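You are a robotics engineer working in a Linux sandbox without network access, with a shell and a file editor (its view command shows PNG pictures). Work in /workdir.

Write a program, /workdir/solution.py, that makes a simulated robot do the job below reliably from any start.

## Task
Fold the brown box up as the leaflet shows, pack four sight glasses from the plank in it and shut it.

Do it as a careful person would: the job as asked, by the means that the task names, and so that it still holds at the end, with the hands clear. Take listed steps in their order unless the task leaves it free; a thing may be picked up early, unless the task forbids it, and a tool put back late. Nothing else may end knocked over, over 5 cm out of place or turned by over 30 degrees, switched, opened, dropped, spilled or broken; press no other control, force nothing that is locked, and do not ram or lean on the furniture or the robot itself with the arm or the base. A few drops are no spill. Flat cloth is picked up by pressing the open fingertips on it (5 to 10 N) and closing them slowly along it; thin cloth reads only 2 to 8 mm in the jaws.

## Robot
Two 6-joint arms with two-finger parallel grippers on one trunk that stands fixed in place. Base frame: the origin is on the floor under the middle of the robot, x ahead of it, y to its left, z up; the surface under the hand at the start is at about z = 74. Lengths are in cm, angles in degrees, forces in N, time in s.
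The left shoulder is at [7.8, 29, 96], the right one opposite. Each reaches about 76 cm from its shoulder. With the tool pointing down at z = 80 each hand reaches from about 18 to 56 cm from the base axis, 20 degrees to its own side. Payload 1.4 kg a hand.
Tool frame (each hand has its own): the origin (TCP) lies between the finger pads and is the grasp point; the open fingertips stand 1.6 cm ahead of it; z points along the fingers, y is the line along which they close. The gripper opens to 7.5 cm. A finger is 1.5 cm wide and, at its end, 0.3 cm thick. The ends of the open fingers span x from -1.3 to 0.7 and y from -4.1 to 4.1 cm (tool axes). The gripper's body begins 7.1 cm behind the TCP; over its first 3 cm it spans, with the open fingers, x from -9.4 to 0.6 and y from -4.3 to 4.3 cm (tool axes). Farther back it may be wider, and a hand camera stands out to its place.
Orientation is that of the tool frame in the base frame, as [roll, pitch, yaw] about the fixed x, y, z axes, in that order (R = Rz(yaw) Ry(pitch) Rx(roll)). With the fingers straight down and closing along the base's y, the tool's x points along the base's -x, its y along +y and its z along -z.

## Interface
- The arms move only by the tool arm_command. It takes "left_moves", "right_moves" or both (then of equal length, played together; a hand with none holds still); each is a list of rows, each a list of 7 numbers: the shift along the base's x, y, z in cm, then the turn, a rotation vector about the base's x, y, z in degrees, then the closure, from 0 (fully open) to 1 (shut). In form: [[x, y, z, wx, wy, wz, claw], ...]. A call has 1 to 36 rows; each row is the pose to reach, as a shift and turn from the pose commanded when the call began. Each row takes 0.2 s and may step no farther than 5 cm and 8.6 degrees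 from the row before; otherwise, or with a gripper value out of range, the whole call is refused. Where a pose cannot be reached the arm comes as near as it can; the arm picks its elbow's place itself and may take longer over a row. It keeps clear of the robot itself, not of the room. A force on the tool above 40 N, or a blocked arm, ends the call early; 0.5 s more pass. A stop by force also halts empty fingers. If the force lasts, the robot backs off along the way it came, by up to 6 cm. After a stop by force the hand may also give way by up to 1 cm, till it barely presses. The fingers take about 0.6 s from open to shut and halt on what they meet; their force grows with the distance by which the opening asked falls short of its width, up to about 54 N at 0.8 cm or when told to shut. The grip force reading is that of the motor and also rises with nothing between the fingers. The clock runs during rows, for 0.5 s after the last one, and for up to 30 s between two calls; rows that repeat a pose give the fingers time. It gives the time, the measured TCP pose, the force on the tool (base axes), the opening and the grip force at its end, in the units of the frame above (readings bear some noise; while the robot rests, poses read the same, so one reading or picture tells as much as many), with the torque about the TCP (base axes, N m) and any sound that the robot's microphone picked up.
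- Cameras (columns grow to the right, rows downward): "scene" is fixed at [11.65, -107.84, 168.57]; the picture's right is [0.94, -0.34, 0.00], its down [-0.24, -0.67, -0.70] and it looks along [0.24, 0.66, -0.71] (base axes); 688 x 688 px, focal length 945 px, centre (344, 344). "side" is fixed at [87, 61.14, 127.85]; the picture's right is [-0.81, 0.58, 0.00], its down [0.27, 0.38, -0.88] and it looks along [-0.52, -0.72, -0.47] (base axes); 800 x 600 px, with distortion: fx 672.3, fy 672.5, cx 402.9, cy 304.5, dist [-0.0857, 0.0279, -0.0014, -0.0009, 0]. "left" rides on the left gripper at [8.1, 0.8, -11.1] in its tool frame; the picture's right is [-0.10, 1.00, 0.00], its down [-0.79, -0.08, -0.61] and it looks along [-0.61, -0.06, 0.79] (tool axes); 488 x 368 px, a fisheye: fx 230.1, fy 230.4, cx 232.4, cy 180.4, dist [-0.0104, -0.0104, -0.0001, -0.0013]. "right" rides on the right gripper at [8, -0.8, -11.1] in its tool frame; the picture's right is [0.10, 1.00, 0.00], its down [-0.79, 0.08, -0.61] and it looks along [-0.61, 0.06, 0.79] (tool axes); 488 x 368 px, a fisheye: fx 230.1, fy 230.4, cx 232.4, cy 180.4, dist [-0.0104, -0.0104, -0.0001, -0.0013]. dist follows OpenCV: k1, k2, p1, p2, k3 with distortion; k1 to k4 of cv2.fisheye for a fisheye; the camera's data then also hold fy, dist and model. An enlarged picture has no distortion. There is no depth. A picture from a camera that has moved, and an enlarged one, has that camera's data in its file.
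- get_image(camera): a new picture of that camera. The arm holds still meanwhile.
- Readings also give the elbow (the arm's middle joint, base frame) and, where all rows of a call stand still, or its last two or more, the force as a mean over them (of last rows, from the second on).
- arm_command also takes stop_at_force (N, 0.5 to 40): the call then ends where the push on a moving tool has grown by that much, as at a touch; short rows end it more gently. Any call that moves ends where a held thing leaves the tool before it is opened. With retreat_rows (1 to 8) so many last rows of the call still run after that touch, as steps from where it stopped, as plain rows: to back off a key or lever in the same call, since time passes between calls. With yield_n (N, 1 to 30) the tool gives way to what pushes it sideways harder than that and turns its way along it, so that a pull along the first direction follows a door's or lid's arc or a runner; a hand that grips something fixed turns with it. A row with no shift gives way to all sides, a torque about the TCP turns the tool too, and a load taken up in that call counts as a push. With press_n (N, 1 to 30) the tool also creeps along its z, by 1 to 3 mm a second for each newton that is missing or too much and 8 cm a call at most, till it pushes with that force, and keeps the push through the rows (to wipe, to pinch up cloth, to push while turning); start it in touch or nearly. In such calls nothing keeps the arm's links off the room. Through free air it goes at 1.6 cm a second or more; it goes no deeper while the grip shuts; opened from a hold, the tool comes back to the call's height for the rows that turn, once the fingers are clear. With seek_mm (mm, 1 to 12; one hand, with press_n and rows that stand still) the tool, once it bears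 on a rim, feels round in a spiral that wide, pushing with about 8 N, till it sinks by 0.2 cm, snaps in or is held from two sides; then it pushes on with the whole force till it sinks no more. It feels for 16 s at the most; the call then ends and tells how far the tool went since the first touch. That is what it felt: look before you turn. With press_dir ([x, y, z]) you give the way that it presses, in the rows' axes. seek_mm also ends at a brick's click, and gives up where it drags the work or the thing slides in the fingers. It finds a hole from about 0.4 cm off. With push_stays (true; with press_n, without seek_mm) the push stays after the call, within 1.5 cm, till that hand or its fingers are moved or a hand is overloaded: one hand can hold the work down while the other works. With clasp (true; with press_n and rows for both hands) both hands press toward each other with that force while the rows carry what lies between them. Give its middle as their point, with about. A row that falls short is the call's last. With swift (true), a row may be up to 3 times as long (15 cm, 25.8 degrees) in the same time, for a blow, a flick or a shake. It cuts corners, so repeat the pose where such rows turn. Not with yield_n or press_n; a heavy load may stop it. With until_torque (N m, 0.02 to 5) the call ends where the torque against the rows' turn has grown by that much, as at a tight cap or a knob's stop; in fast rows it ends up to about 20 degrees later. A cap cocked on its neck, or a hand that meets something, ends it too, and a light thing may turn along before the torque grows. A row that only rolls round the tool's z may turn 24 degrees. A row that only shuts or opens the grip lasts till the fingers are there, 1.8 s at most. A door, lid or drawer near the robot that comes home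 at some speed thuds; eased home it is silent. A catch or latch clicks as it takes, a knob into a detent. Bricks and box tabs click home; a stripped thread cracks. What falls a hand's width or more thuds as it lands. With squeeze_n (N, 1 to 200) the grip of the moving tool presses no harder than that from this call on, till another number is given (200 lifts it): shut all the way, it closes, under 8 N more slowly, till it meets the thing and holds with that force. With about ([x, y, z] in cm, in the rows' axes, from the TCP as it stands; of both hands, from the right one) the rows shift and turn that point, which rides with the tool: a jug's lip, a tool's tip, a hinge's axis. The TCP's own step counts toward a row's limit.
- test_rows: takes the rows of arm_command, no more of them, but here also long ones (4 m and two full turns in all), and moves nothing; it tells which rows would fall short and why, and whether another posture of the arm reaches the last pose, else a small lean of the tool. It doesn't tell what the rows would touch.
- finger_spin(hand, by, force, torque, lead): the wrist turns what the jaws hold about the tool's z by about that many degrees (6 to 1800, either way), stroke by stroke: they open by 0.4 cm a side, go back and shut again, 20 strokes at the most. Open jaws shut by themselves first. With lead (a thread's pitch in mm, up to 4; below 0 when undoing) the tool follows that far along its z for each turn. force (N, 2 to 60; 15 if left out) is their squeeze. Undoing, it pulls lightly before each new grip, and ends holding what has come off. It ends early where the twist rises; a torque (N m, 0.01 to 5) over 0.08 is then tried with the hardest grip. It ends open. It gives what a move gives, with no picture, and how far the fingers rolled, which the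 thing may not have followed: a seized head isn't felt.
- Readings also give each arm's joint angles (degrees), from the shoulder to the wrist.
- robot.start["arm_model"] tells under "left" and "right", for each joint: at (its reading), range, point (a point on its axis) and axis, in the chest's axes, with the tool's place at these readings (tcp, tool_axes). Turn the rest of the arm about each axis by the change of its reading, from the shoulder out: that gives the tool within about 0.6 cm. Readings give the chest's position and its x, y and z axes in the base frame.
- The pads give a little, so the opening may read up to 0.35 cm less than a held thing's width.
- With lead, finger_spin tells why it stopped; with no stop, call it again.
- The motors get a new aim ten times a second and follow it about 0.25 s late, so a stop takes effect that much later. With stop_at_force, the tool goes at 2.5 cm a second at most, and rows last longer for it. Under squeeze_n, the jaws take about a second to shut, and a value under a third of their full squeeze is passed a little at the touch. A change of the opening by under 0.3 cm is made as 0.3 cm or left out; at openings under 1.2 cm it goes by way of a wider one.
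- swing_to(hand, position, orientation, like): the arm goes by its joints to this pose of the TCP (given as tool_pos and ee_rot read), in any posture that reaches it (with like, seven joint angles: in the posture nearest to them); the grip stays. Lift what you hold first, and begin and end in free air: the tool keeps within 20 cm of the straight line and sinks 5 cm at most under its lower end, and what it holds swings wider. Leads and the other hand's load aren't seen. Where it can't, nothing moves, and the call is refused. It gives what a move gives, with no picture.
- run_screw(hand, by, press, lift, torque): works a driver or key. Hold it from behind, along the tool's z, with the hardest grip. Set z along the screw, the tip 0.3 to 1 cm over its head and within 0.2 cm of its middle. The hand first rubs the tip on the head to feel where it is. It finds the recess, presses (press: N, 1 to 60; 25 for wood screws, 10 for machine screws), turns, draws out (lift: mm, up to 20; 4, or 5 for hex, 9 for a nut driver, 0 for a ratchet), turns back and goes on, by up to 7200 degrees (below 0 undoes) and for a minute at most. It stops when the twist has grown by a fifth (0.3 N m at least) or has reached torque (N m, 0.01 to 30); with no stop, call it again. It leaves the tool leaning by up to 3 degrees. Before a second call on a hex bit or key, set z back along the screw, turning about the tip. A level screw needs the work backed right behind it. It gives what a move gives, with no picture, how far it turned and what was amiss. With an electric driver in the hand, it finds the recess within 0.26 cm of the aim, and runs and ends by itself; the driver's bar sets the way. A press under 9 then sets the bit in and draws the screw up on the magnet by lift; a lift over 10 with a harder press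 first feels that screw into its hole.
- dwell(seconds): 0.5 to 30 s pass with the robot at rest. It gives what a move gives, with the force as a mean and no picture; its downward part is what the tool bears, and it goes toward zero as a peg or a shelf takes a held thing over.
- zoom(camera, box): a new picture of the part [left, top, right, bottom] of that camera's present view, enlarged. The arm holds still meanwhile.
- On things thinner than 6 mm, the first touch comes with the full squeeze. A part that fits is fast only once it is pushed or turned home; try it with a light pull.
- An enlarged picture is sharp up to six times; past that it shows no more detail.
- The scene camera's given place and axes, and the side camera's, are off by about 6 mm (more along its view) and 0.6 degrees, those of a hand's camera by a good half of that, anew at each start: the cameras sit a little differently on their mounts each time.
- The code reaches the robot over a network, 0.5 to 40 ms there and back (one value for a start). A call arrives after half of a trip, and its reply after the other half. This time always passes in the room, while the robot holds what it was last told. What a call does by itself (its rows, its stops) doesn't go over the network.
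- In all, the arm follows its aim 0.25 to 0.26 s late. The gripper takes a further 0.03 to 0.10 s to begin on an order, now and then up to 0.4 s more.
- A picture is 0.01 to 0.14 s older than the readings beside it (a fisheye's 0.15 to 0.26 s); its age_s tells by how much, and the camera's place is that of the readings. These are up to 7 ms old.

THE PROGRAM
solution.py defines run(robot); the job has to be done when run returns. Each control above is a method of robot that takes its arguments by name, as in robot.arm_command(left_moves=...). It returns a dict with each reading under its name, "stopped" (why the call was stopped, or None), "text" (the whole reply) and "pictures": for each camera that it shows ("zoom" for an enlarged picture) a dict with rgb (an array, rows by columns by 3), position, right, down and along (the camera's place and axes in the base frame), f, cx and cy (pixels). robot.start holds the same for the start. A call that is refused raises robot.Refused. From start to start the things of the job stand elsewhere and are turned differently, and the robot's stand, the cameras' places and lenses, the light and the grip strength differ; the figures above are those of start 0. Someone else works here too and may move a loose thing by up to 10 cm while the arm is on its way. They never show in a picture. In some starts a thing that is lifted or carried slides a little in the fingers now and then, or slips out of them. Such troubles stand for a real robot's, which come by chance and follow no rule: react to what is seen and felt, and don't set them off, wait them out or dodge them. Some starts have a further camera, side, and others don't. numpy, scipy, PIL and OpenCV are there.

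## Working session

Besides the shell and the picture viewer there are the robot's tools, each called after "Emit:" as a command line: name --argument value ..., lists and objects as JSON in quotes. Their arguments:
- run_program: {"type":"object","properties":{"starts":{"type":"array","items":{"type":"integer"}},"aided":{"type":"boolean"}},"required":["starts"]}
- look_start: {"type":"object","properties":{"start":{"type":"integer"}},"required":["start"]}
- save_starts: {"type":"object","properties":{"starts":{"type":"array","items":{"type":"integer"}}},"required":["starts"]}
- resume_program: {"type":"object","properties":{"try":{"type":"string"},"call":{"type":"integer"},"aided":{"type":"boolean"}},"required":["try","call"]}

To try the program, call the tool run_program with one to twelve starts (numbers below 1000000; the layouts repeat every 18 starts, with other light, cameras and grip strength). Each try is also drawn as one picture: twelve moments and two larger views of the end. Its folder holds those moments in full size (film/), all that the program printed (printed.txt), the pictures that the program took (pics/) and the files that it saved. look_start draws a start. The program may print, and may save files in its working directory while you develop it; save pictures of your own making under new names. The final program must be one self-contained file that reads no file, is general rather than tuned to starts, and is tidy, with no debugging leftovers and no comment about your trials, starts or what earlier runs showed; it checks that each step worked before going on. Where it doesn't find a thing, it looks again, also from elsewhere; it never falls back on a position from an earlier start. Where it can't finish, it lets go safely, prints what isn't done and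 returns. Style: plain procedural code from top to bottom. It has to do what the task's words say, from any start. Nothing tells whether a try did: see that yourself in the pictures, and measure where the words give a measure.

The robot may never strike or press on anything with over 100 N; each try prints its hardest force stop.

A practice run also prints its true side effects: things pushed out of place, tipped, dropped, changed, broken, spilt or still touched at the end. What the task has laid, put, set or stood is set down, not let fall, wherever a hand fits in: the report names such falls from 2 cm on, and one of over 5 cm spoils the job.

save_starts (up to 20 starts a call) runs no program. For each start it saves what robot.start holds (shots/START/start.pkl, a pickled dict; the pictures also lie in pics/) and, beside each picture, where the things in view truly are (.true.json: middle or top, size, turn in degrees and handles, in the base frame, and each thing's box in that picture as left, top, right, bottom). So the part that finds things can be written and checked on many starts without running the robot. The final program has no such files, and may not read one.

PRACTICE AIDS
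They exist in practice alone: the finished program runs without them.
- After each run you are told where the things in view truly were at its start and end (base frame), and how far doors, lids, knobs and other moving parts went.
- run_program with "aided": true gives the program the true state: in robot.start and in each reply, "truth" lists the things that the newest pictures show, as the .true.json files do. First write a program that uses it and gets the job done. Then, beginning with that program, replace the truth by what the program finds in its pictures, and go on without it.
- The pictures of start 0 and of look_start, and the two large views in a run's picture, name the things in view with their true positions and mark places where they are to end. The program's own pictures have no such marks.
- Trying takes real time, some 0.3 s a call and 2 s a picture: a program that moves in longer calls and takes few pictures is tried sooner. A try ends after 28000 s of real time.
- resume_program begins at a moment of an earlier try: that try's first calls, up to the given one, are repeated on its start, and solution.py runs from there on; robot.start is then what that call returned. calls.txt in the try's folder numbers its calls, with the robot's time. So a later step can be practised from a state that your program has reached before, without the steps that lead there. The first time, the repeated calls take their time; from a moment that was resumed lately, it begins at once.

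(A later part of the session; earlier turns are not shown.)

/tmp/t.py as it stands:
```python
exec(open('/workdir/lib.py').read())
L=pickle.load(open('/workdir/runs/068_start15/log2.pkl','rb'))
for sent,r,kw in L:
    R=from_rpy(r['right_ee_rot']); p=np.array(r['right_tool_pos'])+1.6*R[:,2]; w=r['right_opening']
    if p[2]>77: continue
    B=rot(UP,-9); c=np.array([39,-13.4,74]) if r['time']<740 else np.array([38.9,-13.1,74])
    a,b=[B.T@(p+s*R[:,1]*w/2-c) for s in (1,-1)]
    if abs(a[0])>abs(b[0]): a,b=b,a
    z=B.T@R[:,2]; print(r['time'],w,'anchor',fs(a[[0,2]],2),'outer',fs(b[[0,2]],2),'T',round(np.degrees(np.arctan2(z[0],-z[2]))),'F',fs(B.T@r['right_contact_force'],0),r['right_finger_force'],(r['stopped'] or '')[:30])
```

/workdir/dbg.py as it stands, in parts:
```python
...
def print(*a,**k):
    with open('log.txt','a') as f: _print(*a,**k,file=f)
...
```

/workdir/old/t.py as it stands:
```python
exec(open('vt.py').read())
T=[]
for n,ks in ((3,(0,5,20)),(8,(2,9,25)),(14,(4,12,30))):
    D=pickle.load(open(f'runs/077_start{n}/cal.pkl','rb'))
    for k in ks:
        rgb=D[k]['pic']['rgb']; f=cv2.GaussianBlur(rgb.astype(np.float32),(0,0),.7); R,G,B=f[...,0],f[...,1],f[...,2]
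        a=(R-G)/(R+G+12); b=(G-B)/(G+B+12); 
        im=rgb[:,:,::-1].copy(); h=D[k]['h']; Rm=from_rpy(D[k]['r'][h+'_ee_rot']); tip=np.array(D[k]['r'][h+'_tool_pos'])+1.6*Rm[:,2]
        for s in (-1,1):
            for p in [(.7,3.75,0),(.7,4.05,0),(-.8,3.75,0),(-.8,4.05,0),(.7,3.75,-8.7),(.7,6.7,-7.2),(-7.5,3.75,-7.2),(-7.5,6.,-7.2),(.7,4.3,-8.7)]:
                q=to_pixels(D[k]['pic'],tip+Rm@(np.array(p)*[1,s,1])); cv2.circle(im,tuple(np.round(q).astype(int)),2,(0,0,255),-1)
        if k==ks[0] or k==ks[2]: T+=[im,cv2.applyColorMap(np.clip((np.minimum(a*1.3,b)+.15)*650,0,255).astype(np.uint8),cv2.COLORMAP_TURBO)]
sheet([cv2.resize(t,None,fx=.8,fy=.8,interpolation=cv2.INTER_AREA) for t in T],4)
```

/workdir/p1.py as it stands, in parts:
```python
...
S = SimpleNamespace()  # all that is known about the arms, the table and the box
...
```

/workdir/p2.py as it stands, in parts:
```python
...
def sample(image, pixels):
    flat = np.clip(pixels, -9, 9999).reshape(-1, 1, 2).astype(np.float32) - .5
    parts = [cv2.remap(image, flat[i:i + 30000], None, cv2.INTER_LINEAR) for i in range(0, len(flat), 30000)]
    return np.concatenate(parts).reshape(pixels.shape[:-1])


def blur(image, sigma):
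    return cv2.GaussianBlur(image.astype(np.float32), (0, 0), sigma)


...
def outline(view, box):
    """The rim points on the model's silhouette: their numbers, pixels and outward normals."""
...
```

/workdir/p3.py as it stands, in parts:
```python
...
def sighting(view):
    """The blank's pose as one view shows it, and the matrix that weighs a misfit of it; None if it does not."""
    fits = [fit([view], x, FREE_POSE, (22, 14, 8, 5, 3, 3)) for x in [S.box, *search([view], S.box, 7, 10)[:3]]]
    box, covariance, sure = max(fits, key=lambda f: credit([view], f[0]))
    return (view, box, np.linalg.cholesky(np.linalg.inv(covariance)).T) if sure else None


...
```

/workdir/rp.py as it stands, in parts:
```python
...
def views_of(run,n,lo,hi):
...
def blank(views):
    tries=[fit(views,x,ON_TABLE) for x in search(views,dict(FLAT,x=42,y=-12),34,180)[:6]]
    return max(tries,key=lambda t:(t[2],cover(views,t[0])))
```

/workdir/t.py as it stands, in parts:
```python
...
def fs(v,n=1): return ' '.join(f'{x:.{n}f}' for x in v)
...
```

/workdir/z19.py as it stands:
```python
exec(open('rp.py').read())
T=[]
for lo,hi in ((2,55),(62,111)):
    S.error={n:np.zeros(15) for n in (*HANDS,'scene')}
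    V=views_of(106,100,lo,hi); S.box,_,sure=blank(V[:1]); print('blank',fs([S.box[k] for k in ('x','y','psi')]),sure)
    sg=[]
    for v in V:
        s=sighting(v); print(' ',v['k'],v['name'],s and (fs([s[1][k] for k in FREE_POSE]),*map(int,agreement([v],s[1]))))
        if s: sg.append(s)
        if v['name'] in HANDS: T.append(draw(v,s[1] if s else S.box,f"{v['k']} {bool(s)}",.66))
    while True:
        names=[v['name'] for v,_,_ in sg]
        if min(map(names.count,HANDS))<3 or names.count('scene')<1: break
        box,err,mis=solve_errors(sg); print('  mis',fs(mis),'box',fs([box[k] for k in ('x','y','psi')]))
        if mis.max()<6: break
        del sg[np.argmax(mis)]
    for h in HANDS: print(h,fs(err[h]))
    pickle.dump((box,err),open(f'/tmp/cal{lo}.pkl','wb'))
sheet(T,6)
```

View /workdir/view/a.png

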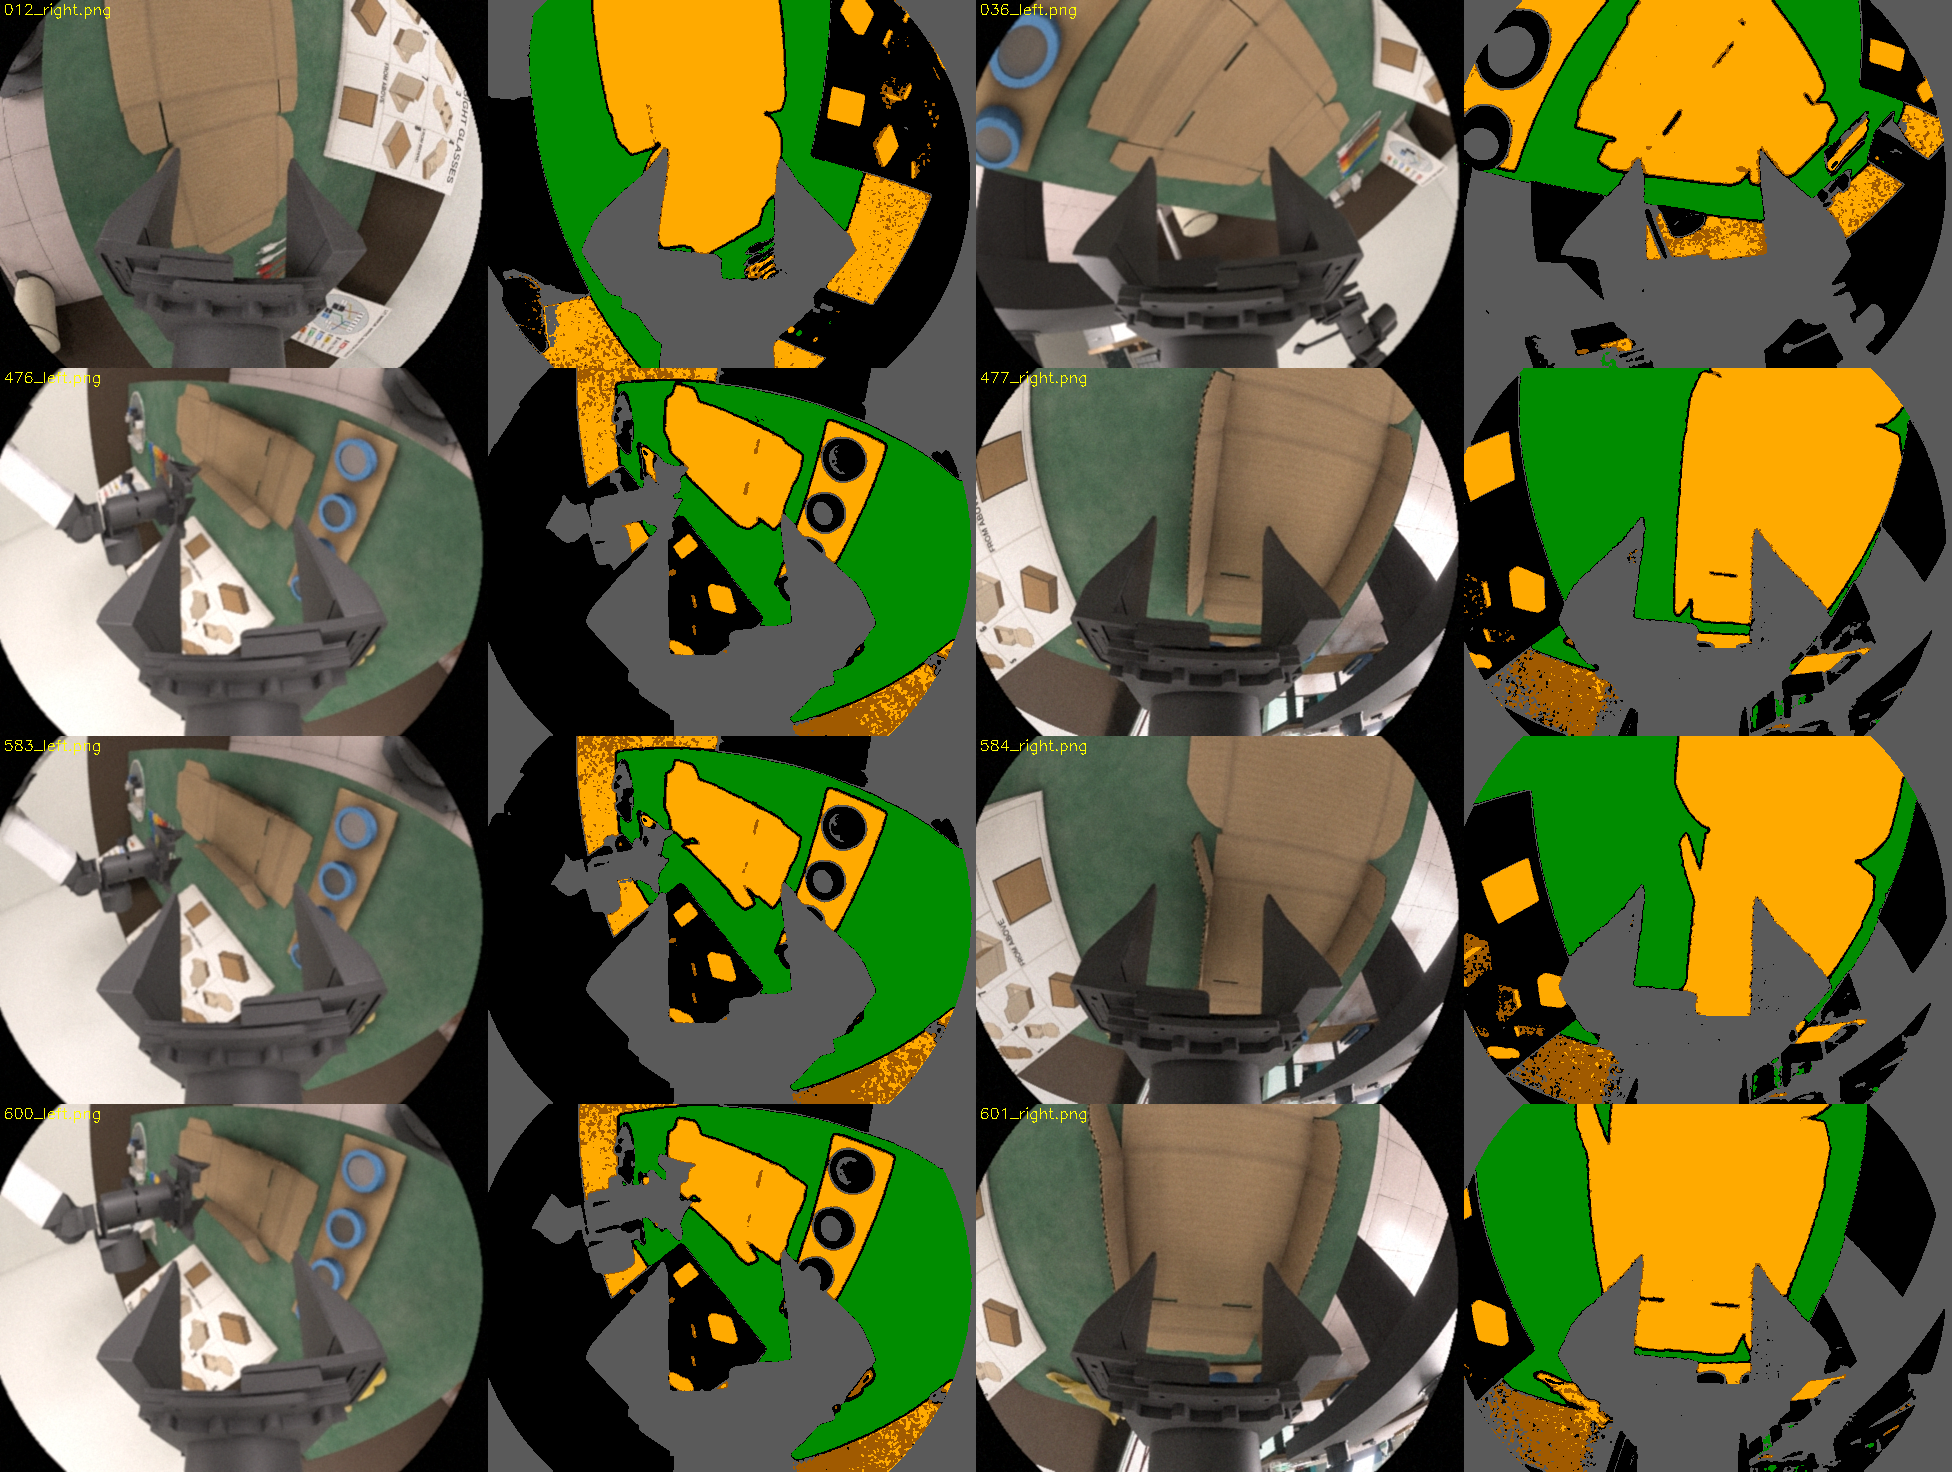

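```bash
cd /workdir; echo "S.clear=np.full(MAP_SHAPE,99,np.float32)" >> rp.py; python3 z19.py
```

```text
blank 44.3 -19.3 8.5 True
  2 scene ('44.3 -19.2 0.1 8.5 -0.1 -0.0', 455, 0)
  8 right ('43.2 -20.5 -0.4 12.3 1.2 2.0', 229, 0)
  12 right ('43.5 -20.1 -1.5 11.6 2.6 0.8', 223, 0)
  15 right ('42.9 -19.9 -1.2 12.6 1.7 -0.1', 244, 0)
  19 right ('43.6 -19.5 -0.9 11.9 2.5 -0.0', 270, 0)
  23 right ('43.3 -19.7 -0.2 13.0 1.1 1.5', 229, 0)
  27 right ('44.0 -19.6 -0.7 11.0 2.6 0.5', 238, 0)
  32 left ('42.9 -23.2 2.2 7.2 5.9 0.0', 282, 0)
  36 left None
  39 left None
  43 left ('43.6 -25.1 2.2 7.6 3.7 -3.4', 86, 4)
  47 left None
  51 left None
  55 scene ('44.4 -19.2 0.1 8.5 -0.2 -0.2', 340, 0)Traceback (most recent call last):
  File "/workdir/z19.py", line 17, in <module>
    for h in HANDS: print(h,fs(err[h]))
                               ^^^
NameError: name 'err' is not defined
```

```bash
cd /workdir; sed -i 's/^    sg=\[\]/    sg=[]; err=S.error; box=S.box/' z19.py; python3 z19.py | tail -n 22
```

```text
  51 left None
  55 scene ('44.4 -19.2 0.1 8.5 -0.2 -0.2', 340, 0)
left 0.0 0.0 0.0 0.0 0.0 0.0 0.0 0.0 0.0 0.0 0.0 0.0 0.0 0.0 0.0
right 0.0 0.0 0.0 0.0 0.0 0.0 0.0 0.0 0.0 0.0 0.0 0.0 0.0 0.0 0.0
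blank 44.3 -19.4 8.5 True
  62 scene ('44.3 -19.1 0.1 8.5 -0.2 -0.2', 339, 0)
  67 right ('43.2 -20.3 -0.4 12.6 1.2 2.0', 221, 0)
  71 right ('43.5 -20.2 -1.6 11.7 2.6 0.6', 229, 0)
  74 right ('42.9 -19.8 -1.1 12.6 1.7 0.6', 240, 0)
  78 right ('43.6 -19.4 -0.9 12.0 2.4 -0.1', 282, 0)
  81 right ('43.3 -19.9 -0.2 12.8 1.1 1.5', 222, 0)
  85 right ('43.9 -19.6 -0.7 11.0 2.5 0.5', 239, 0)
  90 left ('43.0 -23.1 2.3 7.3 6.0 0.0', 305, 0)
  93 left None
  97 left ('44.4 -22.4 2.5 7.6 5.5 -2.2', 77, 0)
  100 left ('43.6 -25.1 2.1 7.3 4.0 -3.9', 55, 5)
  104 left ('43.2 -22.1 2.4 7.5 4.2 -1.5', 51, 0)
  107 left None
  111 scene ('44.3 -19.2 0.2 8.5 -0.1 -0.1', 345, 0)
  mis 0.3 1.0 1.6 2.0 2.0 2.4 2.6 1.3 1.8 2.4 1.9 0.2 box 43.6 -19.3 9.0
left 0.7 2.3 -0.1 3.0 1.5 0.5 0.6 0.3 1.1 -0.2 -0.1 0.3 0.7 0.2 0.0
right -0.9 -0.1 0.6 -1.3 1.6 -2.7 -0.5 0.3 0.4 0.3 -0.2 -0.2 -0.1 0.0 0.1
```

View /workdir/view/a.png

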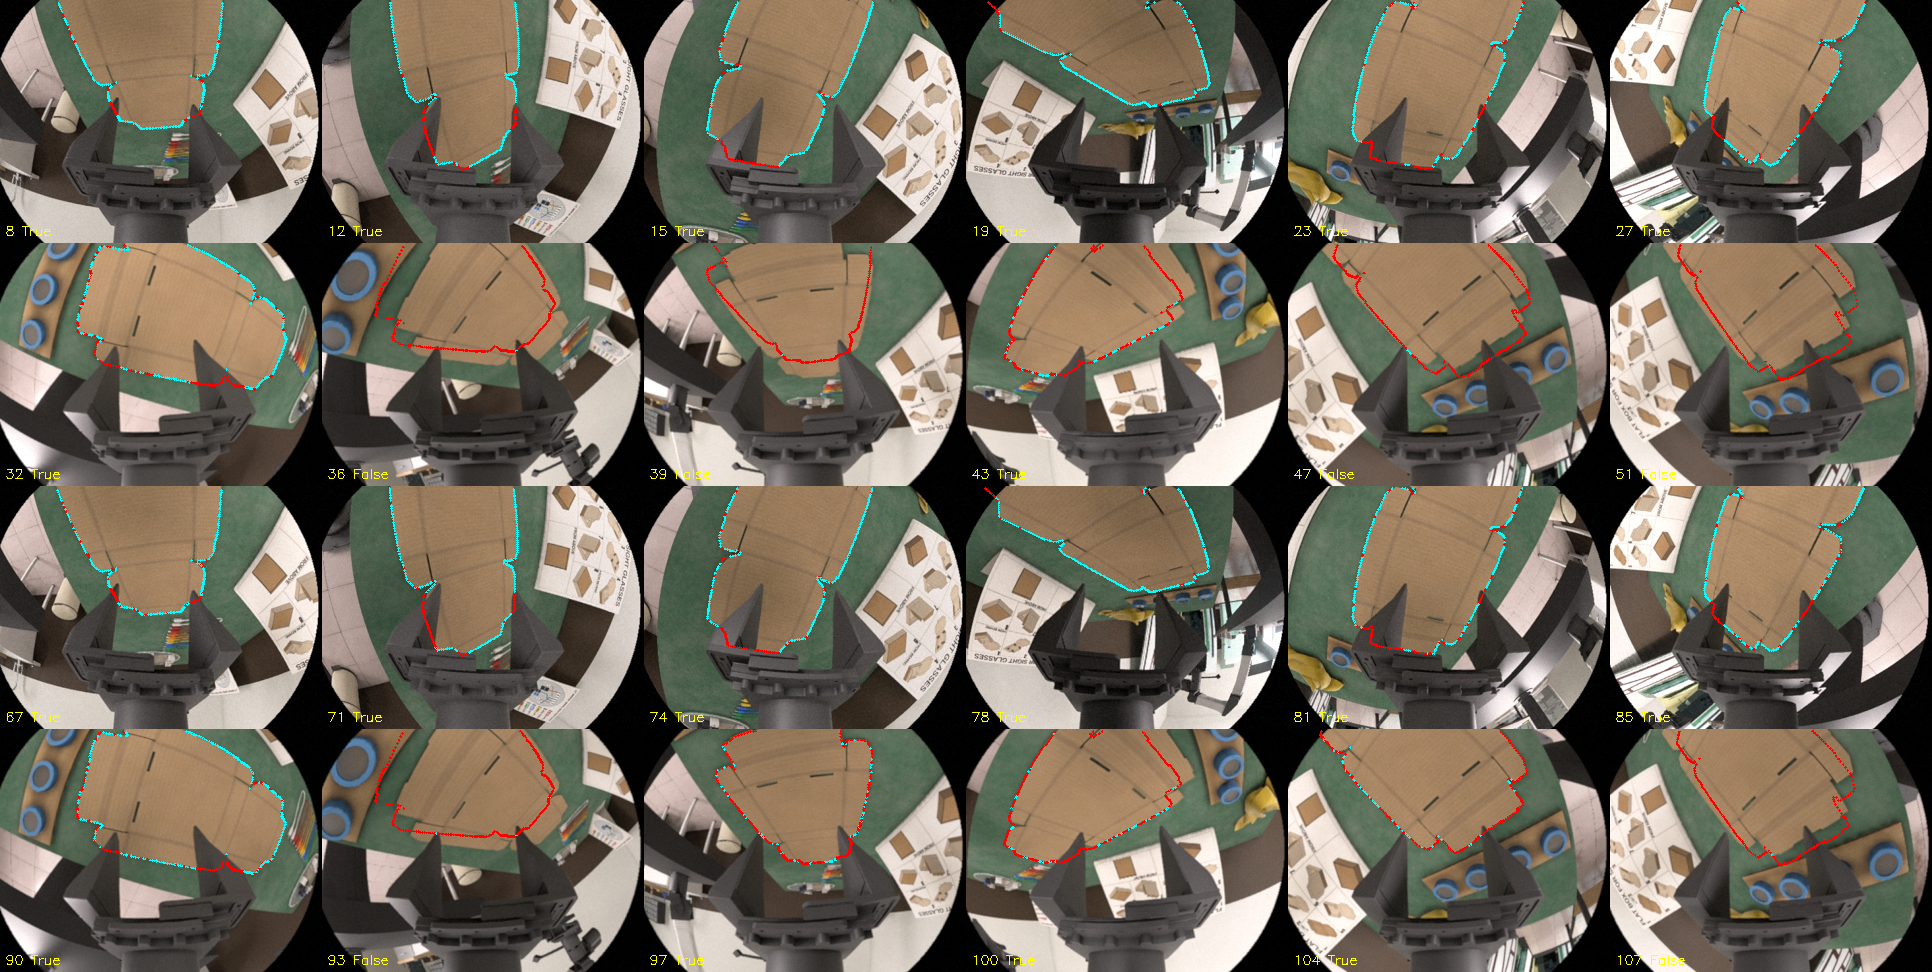

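```bash
cd /workdir; cat > z20.py <<'E'
exec(open('rp.py').read())
V=views_of(106,100,62,111); S.box,_,sure=blank(V[:1])
for v in V:
    if v['k'] not in (71,90,97,104): continue
    b=sighting(v)[1]; i,px,n=outline(v,b); steps=np.arange(-8,8.1,1); pr=px[:,None]+n[:,None]*steps[:,None]
    print(v['k'],S.gain[v['name']]); 
    for key in ('brown','blind','colour'): print('  ',key,fs((np.mean if key=='blind' else np.median)(sample(v[key],pr),0),2))
    rgb=blur(v['picture']['rgb'],.7); print('   rgb',[np.median([sample(rgb[...,c].copy(),pr[:,j]) for c in range(3)],1).round() for j in (0,5,11,16)])
E
python3 z20.py
```

```text
71 [0.72 0.77 0.78]
   brown 0.97 0.97 0.96 0.95 0.92 0.85 0.66 0.29 -0.17 -0.79 -1.20 -1.39 -1.43 -1.45 -1.45 -1.48 -1.49
   blind 0.13 0.12 0.12 0.12 0.13 0.15 0.17 0.19 0.21 0.23 0.24 0.26 0.26 0.28 0.28 0.29 0.29
   colour 0.15 0.15 0.15 0.15 0.14 0.14 0.13 0.12 0.12 0.13 0.14 0.14 0.15 0.15 0.15 0.15 0.15
   rgb [array([151., 121.,  91.], dtype=float32), array([145., 118.,  89.], dtype=float32), array([73., 84., 69.], dtype=float32), array([76., 93., 75.], dtype=float32)]
90 [0.76 0.83 0.83]
   brown 0.92 0.92 0.91 0.90 0.87 0.77 0.56 0.17 -0.32 -0.89 -1.30 -1.50 -1.58 -1.59 -1.59 -1.58 -1.55
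   blind 0.07 0.09 0.10 0.10 0.11 0.11 0.12 0.12 0.13 0.13 0.14 0.14 0.14 0.14 0.14 0.15 0.15
   colour 0.15 0.15 0.15 0.15 0.14 0.14 0.13 0.12 0.12 0.13 0.15 0.16 0.16 0.16 0.16 0.16 0.16
   rgb [array([163., 130.,  97.], dtype=float32), array([157., 128.,  97.], dtype=float32), array([79., 99., 77.], dtype=float32), array([ 81., 102.,  80.], dtype=float32)]
97 [0.76 0.83 0.83]
   brown 0.81 0.82 0.82 0.81 0.78 0.73 0.56 0.24 -0.14 -0.61 -1.09 -1.38 -1.51 -1.56 -1.58 -1.58 -1.59
   blind 0.15 0.15 0.15 0.15 0.15 0.15 0.15 0.16 0.16 0.15 0.14 0.14 0.15 0.15 0.15 0.15 0.15
   colour 0.14 0.15 0.15 0.14 0.14 0.14 0.13 0.12 0.12 0.12 0.14 0.15 0.15 0.16 0.16 0.16 0.16
   rgb [array([153., 123.,  92.], dtype=float32), array([150., 122.,  92.], dtype=float32), array([81., 96., 76.], dtype=float32), array([ 82., 101.,  81.], dtype=float32)]
104 [0.76 0.83 0.83]
   brown 0.83 0.82 0.82 0.81 0.79 0.72 0.54 0.20 -0.29 -0.84 -1.27 -1.50 -1.59 -1.61 -1.63 -1.62 -1.60
   blind 0.00 0.00 0.00 0.01 0.01 0.01 0.02 0.03 0.03 0.04 0.04 0.04 0.04 0.05 0.05 0.05 0.05
   colour 0.15 0.15 0.15 0.15 0.14 0.14 0.13 0.12 0.12 0.13 0.15 0.16 0.16 0.16 0.16 0.16 0.16
   rgb [array([161., 129.,  97.], dtype=float32), array([158., 129.,  98.], dtype=float32), array([ 83., 100.,  80.], dtype=float32), array([ 87., 108.,  86.], dtype=float32)]
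```

```bash
cd /workdir && ls && wc -l p?.py solution.py && cat p2.py
```

```text
all.sh
c1.py
c10.py
c11.py
c2.py
c3.py
c4.py
c5.py
c6.py
c7.py
c8.py
c9.py
cal.pkl
crop.py
dbg.py
dd.sh
dry.py
dry_extra.py
dry_extra2.py
e.py
e1.py
e2.py
e3.py
ed.py
flex.pkl
kin.py
l.sh
lg.py
log.pkl
log2.pkl
mk.py
mont.py
old
p1.py
p2.py
p3.py
p4.py
p5.py
p6.py
p7.py
pics
rect.py
rp.py
runs
shots
sm.py
solution.py
start0
t.py
view
ws.py
x1.py
x2.py
x3.py
x4.py
y1.py
y2.py
z1.py
z10.py
z11.py
z12.py
z13.py
z14.py
z15.py
z16.py
z17.py
z18.py
z19.py
z2.py
z20.py
z3.py
z4.py
z5.py
z6.py
z7.py
z8.py
z9.py
   376 p1.py
   359 p2.py
   251 p3.py
   245 p4.py
   342 p5.py
   239 p6.py
    47 p7.py
  1822 solution.py
  3681 total


# ----------------------------------------------------------------------------------------------- model of the box
# The box's state is a dict: the place x, y, z of its frame, the turns psi, pitch and roll, and each panel's angle.

def die_cut():
    """For each panel: the panel it hangs on, a point of the crease, the way it lies when flat, and its outline."""
    def mirrored(half):
        return half + [(-u, v) for u, v in half[::-1]]

    panels = {
        'base': (None, (0, 0), (0, 1), mirrored([(8.25, -8.68), (8.25, 8.65)])),
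        'front': ('base', (0, 8.65), (0, 1), mirrored([(8.3, 8.65), (8.3, 12.97)])),
        'top': ('front', (0, 12.97), (0, 1), mirrored([(7.85, 12.97), (7.85, 13.72)])),
        'inner': ('top', (0, 13.72), (0, 1),
                  mirrored([(7.7, 13.72), (7.7, 17.7), (6.2, 17.7), (6.2, 18), (2.9, 18), (2.9, 17.7)])),
        'back': ('base', (0, -8.68), (0, -1), mirrored([(8.3, -13.05), (8.3, -8.68)])),
        'lid': ('back', (0, -13.05), (0, -1), mirrored([(7.78, -29.35), (7.78, -13.05)])),
        'tuck': ('lid', (0, -29.35), (0, -1), mirrored([(6.05, -32.8), (7.2, -29.35)]))}
    for s, side in SIDES.items():
        for name, parent, crease, way, outline in (
                (side, 'base', (8.25, 0), (s, 0), [(8.25, -8.35), (12.48, -8.35), (12.48, 8.35), (8.25, 8.35)]),
                (side + ' front ear', side, (0, 8.33), (0, 1),
                 [(8.45, 8.33), (12.3, 8.33), (12.3, 11.9), (11.3, 13.9), (8.45, 13.9)]),
                (side + ' back ear', side, (0, -8.33), (0, -1),
                 [(8.45, -13.4), (11.3, -13.4), (12.3, -11.6), (12.3, -8.33), (8.45, -8.33)]),
                (side + ' wing', 'lid', (7.78, 0), (s, 0),
                 [(7.78, -28.7), (11.2, -27.4), (11.2, -17.7), (10.3, -15), (7.78, -13.65)])):
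            panels[name] = parent, (s * crease[0], crease[1]), way, [(s * u, v) for u, v in outline][::s]
    return panels


def rim_points():
    """Points along both faces of all panels' edges, the edges' directions there, and the panels' numbers."""
    rows = []
    for i, (_, _, _, outline) in enumerate(PANELS.values()):
        for a, b in zip(np.array(outline), np.roll(outline, -1, 0)):
            n = max(2, int(norm(b - a) / .45))
            rows += [[*(a + (k + .5) / n * (b - a)), z, *unit(b - a), 0, i] for z in (0, CARD) for k in range(n)]
    rows = np.array(rows)
    return rows[:, :3], rows[:, 3:6], rows[:, 6].astype(int)


def face_points():
    """Points spread evenly over all panels, and the panels' numbers."""
    rows = np.array([(u, v, CARD / 2, i) for i, panel in enumerate(PANELS.values())
                     for u, v in product(np.arange(-12, 12.1, 1.2), np.arange(-32.5, 18, 1.2))
                     if cv2.pointPolygonTest(np.float32(panel[3]), (u, v), False) >= 0])
    return rows[:, :3], rows[:, 3].astype(int)


CARD = .3
SIDES = {1: 'far', -1: 'near'}
PANELS = die_cut()
RIM, RIM_WAY, RIM_PANEL = rim_points()
FACE, FACE_PANEL = face_points()


def box_frame(box):
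    return (rot(UP, box['psi']) @ rot(EX, -box['pitch']) @ rot(EY, box['roll']),
            np.array([box['x'], box['y'], TABLE + box['z']]))


def frame_numbers(B, origin):
    """The entries of a state that put the box frame there."""
    psi, tip, roll = Rotation.from_matrix(B).as_euler('ZXY', degrees=True)
    return dict(x=origin[0], y=origin[1], z=origin[2] - TABLE, psi=psi, pitch=-tip, roll=roll)


def panel_frames(box):
    """For each panel the turn and shift that take it from the flat drawing to its place in the room."""
    frames = {None: box_frame(box)}
    for name, (parent, crease, way, _) in PANELS.items():
        R, t = frames[parent]
        if box.get(name):
            Q, a = rot((way[1], -way[0], 0), box[name]), np.array([*crease, CARD / 2])
            R, t = R @ Q, t + R @ (a - Q @ a)
        frames[name] = R, t
    del frames[None]
    return frames


def in_room(box, points, panels):
    R, t = map(np.array, zip(*panel_frames(box).values()))
    return np.einsum('nij,nj->ni', R[panels], points) + t[panels]


def point(u, v, z):
    B, origin = box_frame(S.box)
    return origin + B @ [u, v, z]


def vector(u, v, z):
    return box_frame(S.box)[0] @ [u, v, z]


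def facing(camera, *leans):
    return box_frame(S.box)[0] @ tool(camera, *leans)


# ------------------------------------------------------------------------------------------------------- pictures

def true_camera(name, picture, read, error):
    """A camera's place and axes, given how far the arm and the camera's mount are off."""
    position, axes = picture['position'], np.c_[picture['right'], picture['down'], picture['along']]
    if name not in HANDS:
        return position + error[9:12], from_rotvec(error[12:]) @ axes
    p, R = links(name, solve(name, *read, 0) + error[:6])[:2]
    on_tool = read[1].T @ (position - read[0]) + error[9:12]
    return p + error[6:9] + R @ on_tool, R @ from_rotvec(error[12:]) @ read[1].T @ axes


def to_pixels(view, camera, points):
    x, y, z = np.moveaxis((points - camera[0]) @ camera[1], -1, 0)
    lens = view['picture']
    if lens.get('model') == 'fisheye':
        r = np.hypot(x, y) + 1e-9
        angle = np.minimum(np.arctan2(r, z), 1.7)
        scale = angle * np.polyval([*lens['dist'][::-1], 1], angle * angle) / r
    else:
        scale = 1 / np.maximum(z, 1e-3)
    return np.stack([lens['cx'] + lens['f'] * x * scale, lens['cy'] + lens.get('fy', lens['f']) * y * scale], -1)


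def sample(image, pixels):
    flat = np.clip(pixels, -9, 9999).reshape(-1, 1, 2).astype(np.float32) - .5
    parts = [cv2.remap(image, flat[i:i + 30000], None, cv2.INTER_LINEAR) for i in range(0, len(flat), 30000)]
    return np.concatenate(parts).reshape(pixels.shape[:-1])


def blur(image, sigma):
    return cv2.GaussianBlur(image.astype(np.float32), (0, 0), sigma)


TABLE_COLOUR = np.array([64, 85, 69])  # in white light


def make_view(name, picture, reading):
    """A picture with its camera and with maps of what looks like card, table, robot and glass, and of its gradients."""
    rgb = blur(picture['rgb'], .7)
    r, g, b = np.moveaxis(rgb, -1, 0)
    green = (g > 1.1 * r) & (g > 1.04 * b) & (g > 25)
    if green.sum() > 2000:
        S.gain[name] = TABLE_COLOUR / np.median(rgb[green], 0)
    r, g, b = np.moveaxis(rgb * S.gain.get(name, 1), -1, 0)
    red, yellow, light = (r - g) / (r + g + 12), (g - b) / (g + b + 12), (r + g + b) / 3
    brown = np.minimum(red / .08, yellow / .11) * (yellow < .35)
    colour = np.hypot(red, yellow)
    blind = (colour < .075) & (light < 100) | (light < 16)
    slopes = np.gradient(np.log(blur(picture['rgb'].mean(2), .8) + 12))[::-1]
    read = read_pose(name, reading) if name in HANDS else None
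    return dict(name=name, picture=picture, read=read, camera=true_camera(name, picture, read, S.error[name]),
                brown=brown, colour=colour, blind=np.float32(blind), table=np.float32((red < -.07) & (yellow > 0)),
                card=np.float32(np.where(blind, 0, np.where(brown > .55, 1, -1))),
                blue=np.clip((b - r) / 100, 0, 1) * (b > g + 8), slopes=slopes)


def look(*names):
    """Views from cameras, once the arms have come to rest."""
    wait(.5)
    return [make_view(name, S.robot.get_image(camera=name)['pictures'][name], S.reading) for name in names]


# ------------------------------------------------------------------------------- fitting the model to the pictures

def nudged(view, box):
    """The camera of a view with the small errors that a fit has allowed it."""
    d = [box.get((id(view), i), 0) for i in range(6)]
    return view['camera'][0] + d[:3], from_rotvec(d[3:]) @ view['camera'][1]


def silhouette(view, pixels, scale, with_edges):
    mask = np.zeros(np.multiply(view['brown'].shape, scale), np.uint8)
    corners = np.int32(np.round((scale * np.clip(pixels, -3000, 3000) - .5) * 16))
    for i in range(len(PANELS)):
        low, high = (corners[(RIM_PANEL == i) & (RIM[:, 2] == z)] for z in (0, CARD))
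        cv2.fillPoly(mask, [low], 1, shift=4)
        cv2.fillPoly(mask, [high], 1, shift=4)
        for quad in np.stack([low, high, np.roll(high, 1, 0), np.roll(low, 1, 0)], 1) if with_edges else ():
            cv2.fillConvexPoly(mask, quad, 1, shift=4)
    return mask.astype(np.float32)


def cover(views, box):
    """The area of card that the model covers in the views, less the area of other things."""
    rim = in_room(box, RIM, RIM_PANEL)
    return sum((silhouette(v, to_pixels(v, v['camera'], rim), 1, False) * v['card']).sum() for v in views)


def rim_in_view(view, box):
    """The rim points' pixels, the rim's normals there, and whether it is seen from the side."""
    camera = nudged(view, box)
    pixels = to_pixels(view, camera, in_room(box, RIM, RIM_PANEL))
    along = to_pixels(view, camera, in_room(box, RIM + .2 * RIM_WAY, RIM_PANEL)) - pixels
    return pixels, along[:, ::-1] * [1, -1] / (norm(along)[:, None] + 1e-9), norm(along) > .25


def outline(view, box):
    """The rim points on the model's silhouette: their numbers, pixels and outward normals."""
    pixels, normal, sideways = rim_in_view(view, box)
    probes = pixels[:, None] + normal[:, None] * np.array([-4, -1.2, 1.2, 4])[:, None]
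    inside = sample(silhouette(view, pixels, 2, True), 2 * probes) > .5
    side = 1 * (inside[:, 1] & ~inside[:, 2] & ~inside[:, 3]) - (inside[:, 2] & ~inside[:, 1] & ~inside[:, 0])
    shown = (pixels > 3).all(1) & (pixels < np.array(view['brown'].shape[::-1]) - 3).all(1)
    i = np.flatnonzero((side != 0) & shown & sideways)
    return i, pixels[i], normal[i] * side[i, None]


def card_edges(view, pixels, normals, reach):
    """Whether the card ends within reach along each normal, and where."""
    steps = np.arange(-reach - 3, reach + 3.6, .5)
    probes = pixels[:, None] + normals[:, None] * steps[:, None]
    brown, blind = sample(view['brown'], probes), sample(view['blind'], probes)
    j = np.arange(6, len(steps) - 7)
    inside, outside = np.maximum(brown[:, j - 3], brown[:, j - 5]), np.minimum(brown[:, j + 4], brown[:, j + 6])
    middle = (np.minimum(inside, 1.1) + outside) / 2
    ends = (inside > .7) & (outside < .45) & (brown[:, j] >= middle) & (brown[:, j + 1] < middle)
    ends &= np.minimum(blind[:, j + 4], blind[:, j + 7]) < .5
    at = steps[j] + .5 * (brown[:, j] - middle) / np.maximum(brown[:, j] - brown[:, j + 1], 1e-6)
    nearest = np.argmin(np.where(ends, np.abs(steps[j]), 1e3), 1)
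    return ends.any(1), at[np.arange(len(pixels)), nearest]


def fit(views, box, spread, reaches=(14, 8, 5, 3, 3)):
    """Change the state, within its spread, till its silhouette lies on the card's edges.

    Gives the state, the covariance of the entries in `spread`, and whether the views bear the state out.
    """
    spreads = {**spread, **{(id(v), i): .08 if i < 3 else .25 for v in views for i in range(6)}}
    names, sigma = list(spreads), np.array(list(spreads.values()), float)
    start = np.array([box.get(name, 0.) for name in names])
    values, firmness = start, np.diag(sigma ** -2)

    def state(values):
        return {**box, **dict(zip(names, values))}

    def misfit(values):
        x = state(values)
        return np.concatenate([np.sum((to_pixels(v, nudged(v, x), in_room(x, RIM[i], RIM_PANEL[i])) - to) * n, 1)
                               for v, i, to, n in found])

    for reach in reaches:
        found = []
        for view in views:
            i, pixels, normals = outline(view, state(values))
            if len(i):
                ok, at = card_edges(view, pixels, normals, reach)
                found.append((view, i[ok], (pixels + at[:, None] * normals)[ok], normals[ok]))
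        if sum(len(f[1]) for f in found) < 10:
            break
        off = misfit(values)
        J = np.array([misfit(values + .05 * e) - off for e in np.eye(len(names))]).T / .05
        change, scale = np.zeros(len(names)), max(.6, reach / 4)
        for _ in range(5):
            weight = (1 + ((off + J @ change) / scale) ** 2) ** -2 / (2 * scale) ** 2
            firmness = J.T @ (J * weight[:, None]) + np.diag(sigma ** -2)
            change = -np.linalg.solve(firmness, J.T @ (weight * off) + (values - start) / sigma ** 2)
        values = values + change
    good, bad = agreement(views, state(values))
    n = len(spread)
    return ({**box, **dict(zip(spread, values))}, np.linalg.inv(firmness)[:n, :n], good > 50 and bad < .2 * good)


def agreement(views, box):
    """How many points of the silhouette the views bear out, and how many they contradict."""
    good = bad = 0
    for view in views:
        i, pixels, normals = outline(view, box)
        if len(i):
            ok = card_edges(view, pixels, normals, 2)[0]
            eye = view['camera'][0]
            rays = in_room(box, RIM[i], RIM_PANEL[i]) - eye
            bare = clearance(eye + rays * (TABLE - eye[2]) / np.minimum(rays[:, 2:], -.1)) > 1.5  # no plank behind
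            probes = pixels + normals * np.array([-3, 3, 8, 14, 22])[:, None, None]
            table = sample(view['table'], probes) > .9
            wrong = table[0] | (sample(view['card'], probes[1]) > .9) & table[2:].any(0) & bare
            good, bad = good + ok.sum(), bad + (wrong & ~ok).sum()
    return good, bad


def search(views, box, reach, turn):
    """States, the likeliest first, with the box shifted and turned on the table to where the views show card."""
    steps = np.linspace(-reach, reach, 2 * min(17, round(reach)) + 1)
    shifts = np.array([(x, y, 0) for x, y in product(steps, steps)])
    found = []
    for psi in box['psi'] + np.arange(-turn, turn + 1, 5):
        points = in_room(dict(box, psi=psi), FACE[::4], FACE_PANEL[::4]) + shifts[:, None]
        score = sum(sample(v['card'], to_pixels(v, v['camera'], points)).sum(1) for v in views)
        x, y, _ = shifts[np.argmax(score)]
        found.append((score.max(), dict(box, x=box['x'] + x, y=box['y'] + y, psi=(psi + 180) % 360 - 180)))
    return [state for _, state in sorted(found, key=lambda f: -f[0])]


def credit(views, box, strictness=2):
    good, bad = agreement(views, box)
    return good - strictness * bad


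def measure(views, box, spread, guesses):
    """Fit the state, starting from each of the guessed angles of some panels; gives what `fit` does for the best."""
    for name, angles in list(guesses.items()) * len(guesses):
        fits = [fit(views, dict(box, **{name: angle}), spread)[0] for angle in angles]
        box = max(fits, key=lambda x: credit(views, x, 7))
    return fit(views, box, spread)


ON_TABLE = dict(x=2, y=2, psi=5)


def see(spread=None, guesses=None, cameras=HANDS):
    """Bring the box's state up to date. If it is not where it was, search for it with the scene camera too."""
    spread, guesses = {**ON_TABLE, **(spread or {})}, guesses or {}
    views = look(*cameras)
    box, _, sure = measure(views, S.box, spread, guesses)
    if not sure:
        views += look(*(name for name in (*HANDS, 'scene') if name not in cameras))
        tries = [measure(views, x, spread, guesses) for x in [S.box] + search(views, S.box, 14, 25)[:3]]
        box, _, sure = max(tries, key=lambda t: (t[2], cover(views, t[0])))
    if not sure:
        raise Trouble('the box is not to be seen as it should be')
    S.box = box
    return views


def flap_angle(views, name):
    """The angle at which a flap's rim lies on edges in the pictures, also where it stands before other card."""
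    _, crease, way, _ = PANELS[name]
    i = (RIM_PANEL == list(PANELS).index(name)) & ((RIM[:, :2] - crease) @ way > .8)

    def merit(angle):
        box = dict(S.box, **{name: angle})
        total = credit(views, box, 4) / 80
        for view in views:
            pixels, normals, _ = rim_in_view(view, box)
            probes = pixels[i] + normals[i] * np.arange(-1.5, 2)[:, None, None]
            slope = np.abs(sum(sample(image, probes) * n for image, n in zip(view['slopes'], normals[i].T))).max(0)
            total += np.mean(np.minimum(slope / .06, 1) * (sample(view['brown'], probes).max(0) > .6))
        return total

    return max(np.arange(-48. if name.endswith(' ear') else 0., 112, 4), key=merit)


GLASS_RADIUS, GLASS_HEIGHT, PLANK_HEIGHT = 2.6, 2., .8


def find_glasses(view, floor):
    """The feet of the blue rings that stand on something of this height."""
    xs, ys = np.arange(10, 75, .15), np.arange(-55, 50, .15)
    grid = np.stack(np.meshgrid(xs, ys, TABLE + floor + GLASS_HEIGHT, indexing='ij'), -1)[:, :, 0]
    r = np.hypot(*np.mgrid[-22:23, -22:23]) * .15
    ring, rest = np.abs(r - GLASS_RADIUS + .3) < .25, (np.abs(r - GLASS_RADIUS - .4) < .25) | (r < 1.3)
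    kernel = np.float32(ring / ring.sum() - rest / rest.sum())
    score = cv2.filter2D(sample(view['blue'], to_pixels(view, view['camera'], grid)), -1, kernel)
    feet = []
    while score.max() > .2:
        top = grid[np.unravel_index(np.argmax(score), score.shape)]
        feet.append(top - GLASS_HEIGHT * UP)
        score[norm(grid - top) < 1.8 * GLASS_RADIUS] = 0
    return feet
```

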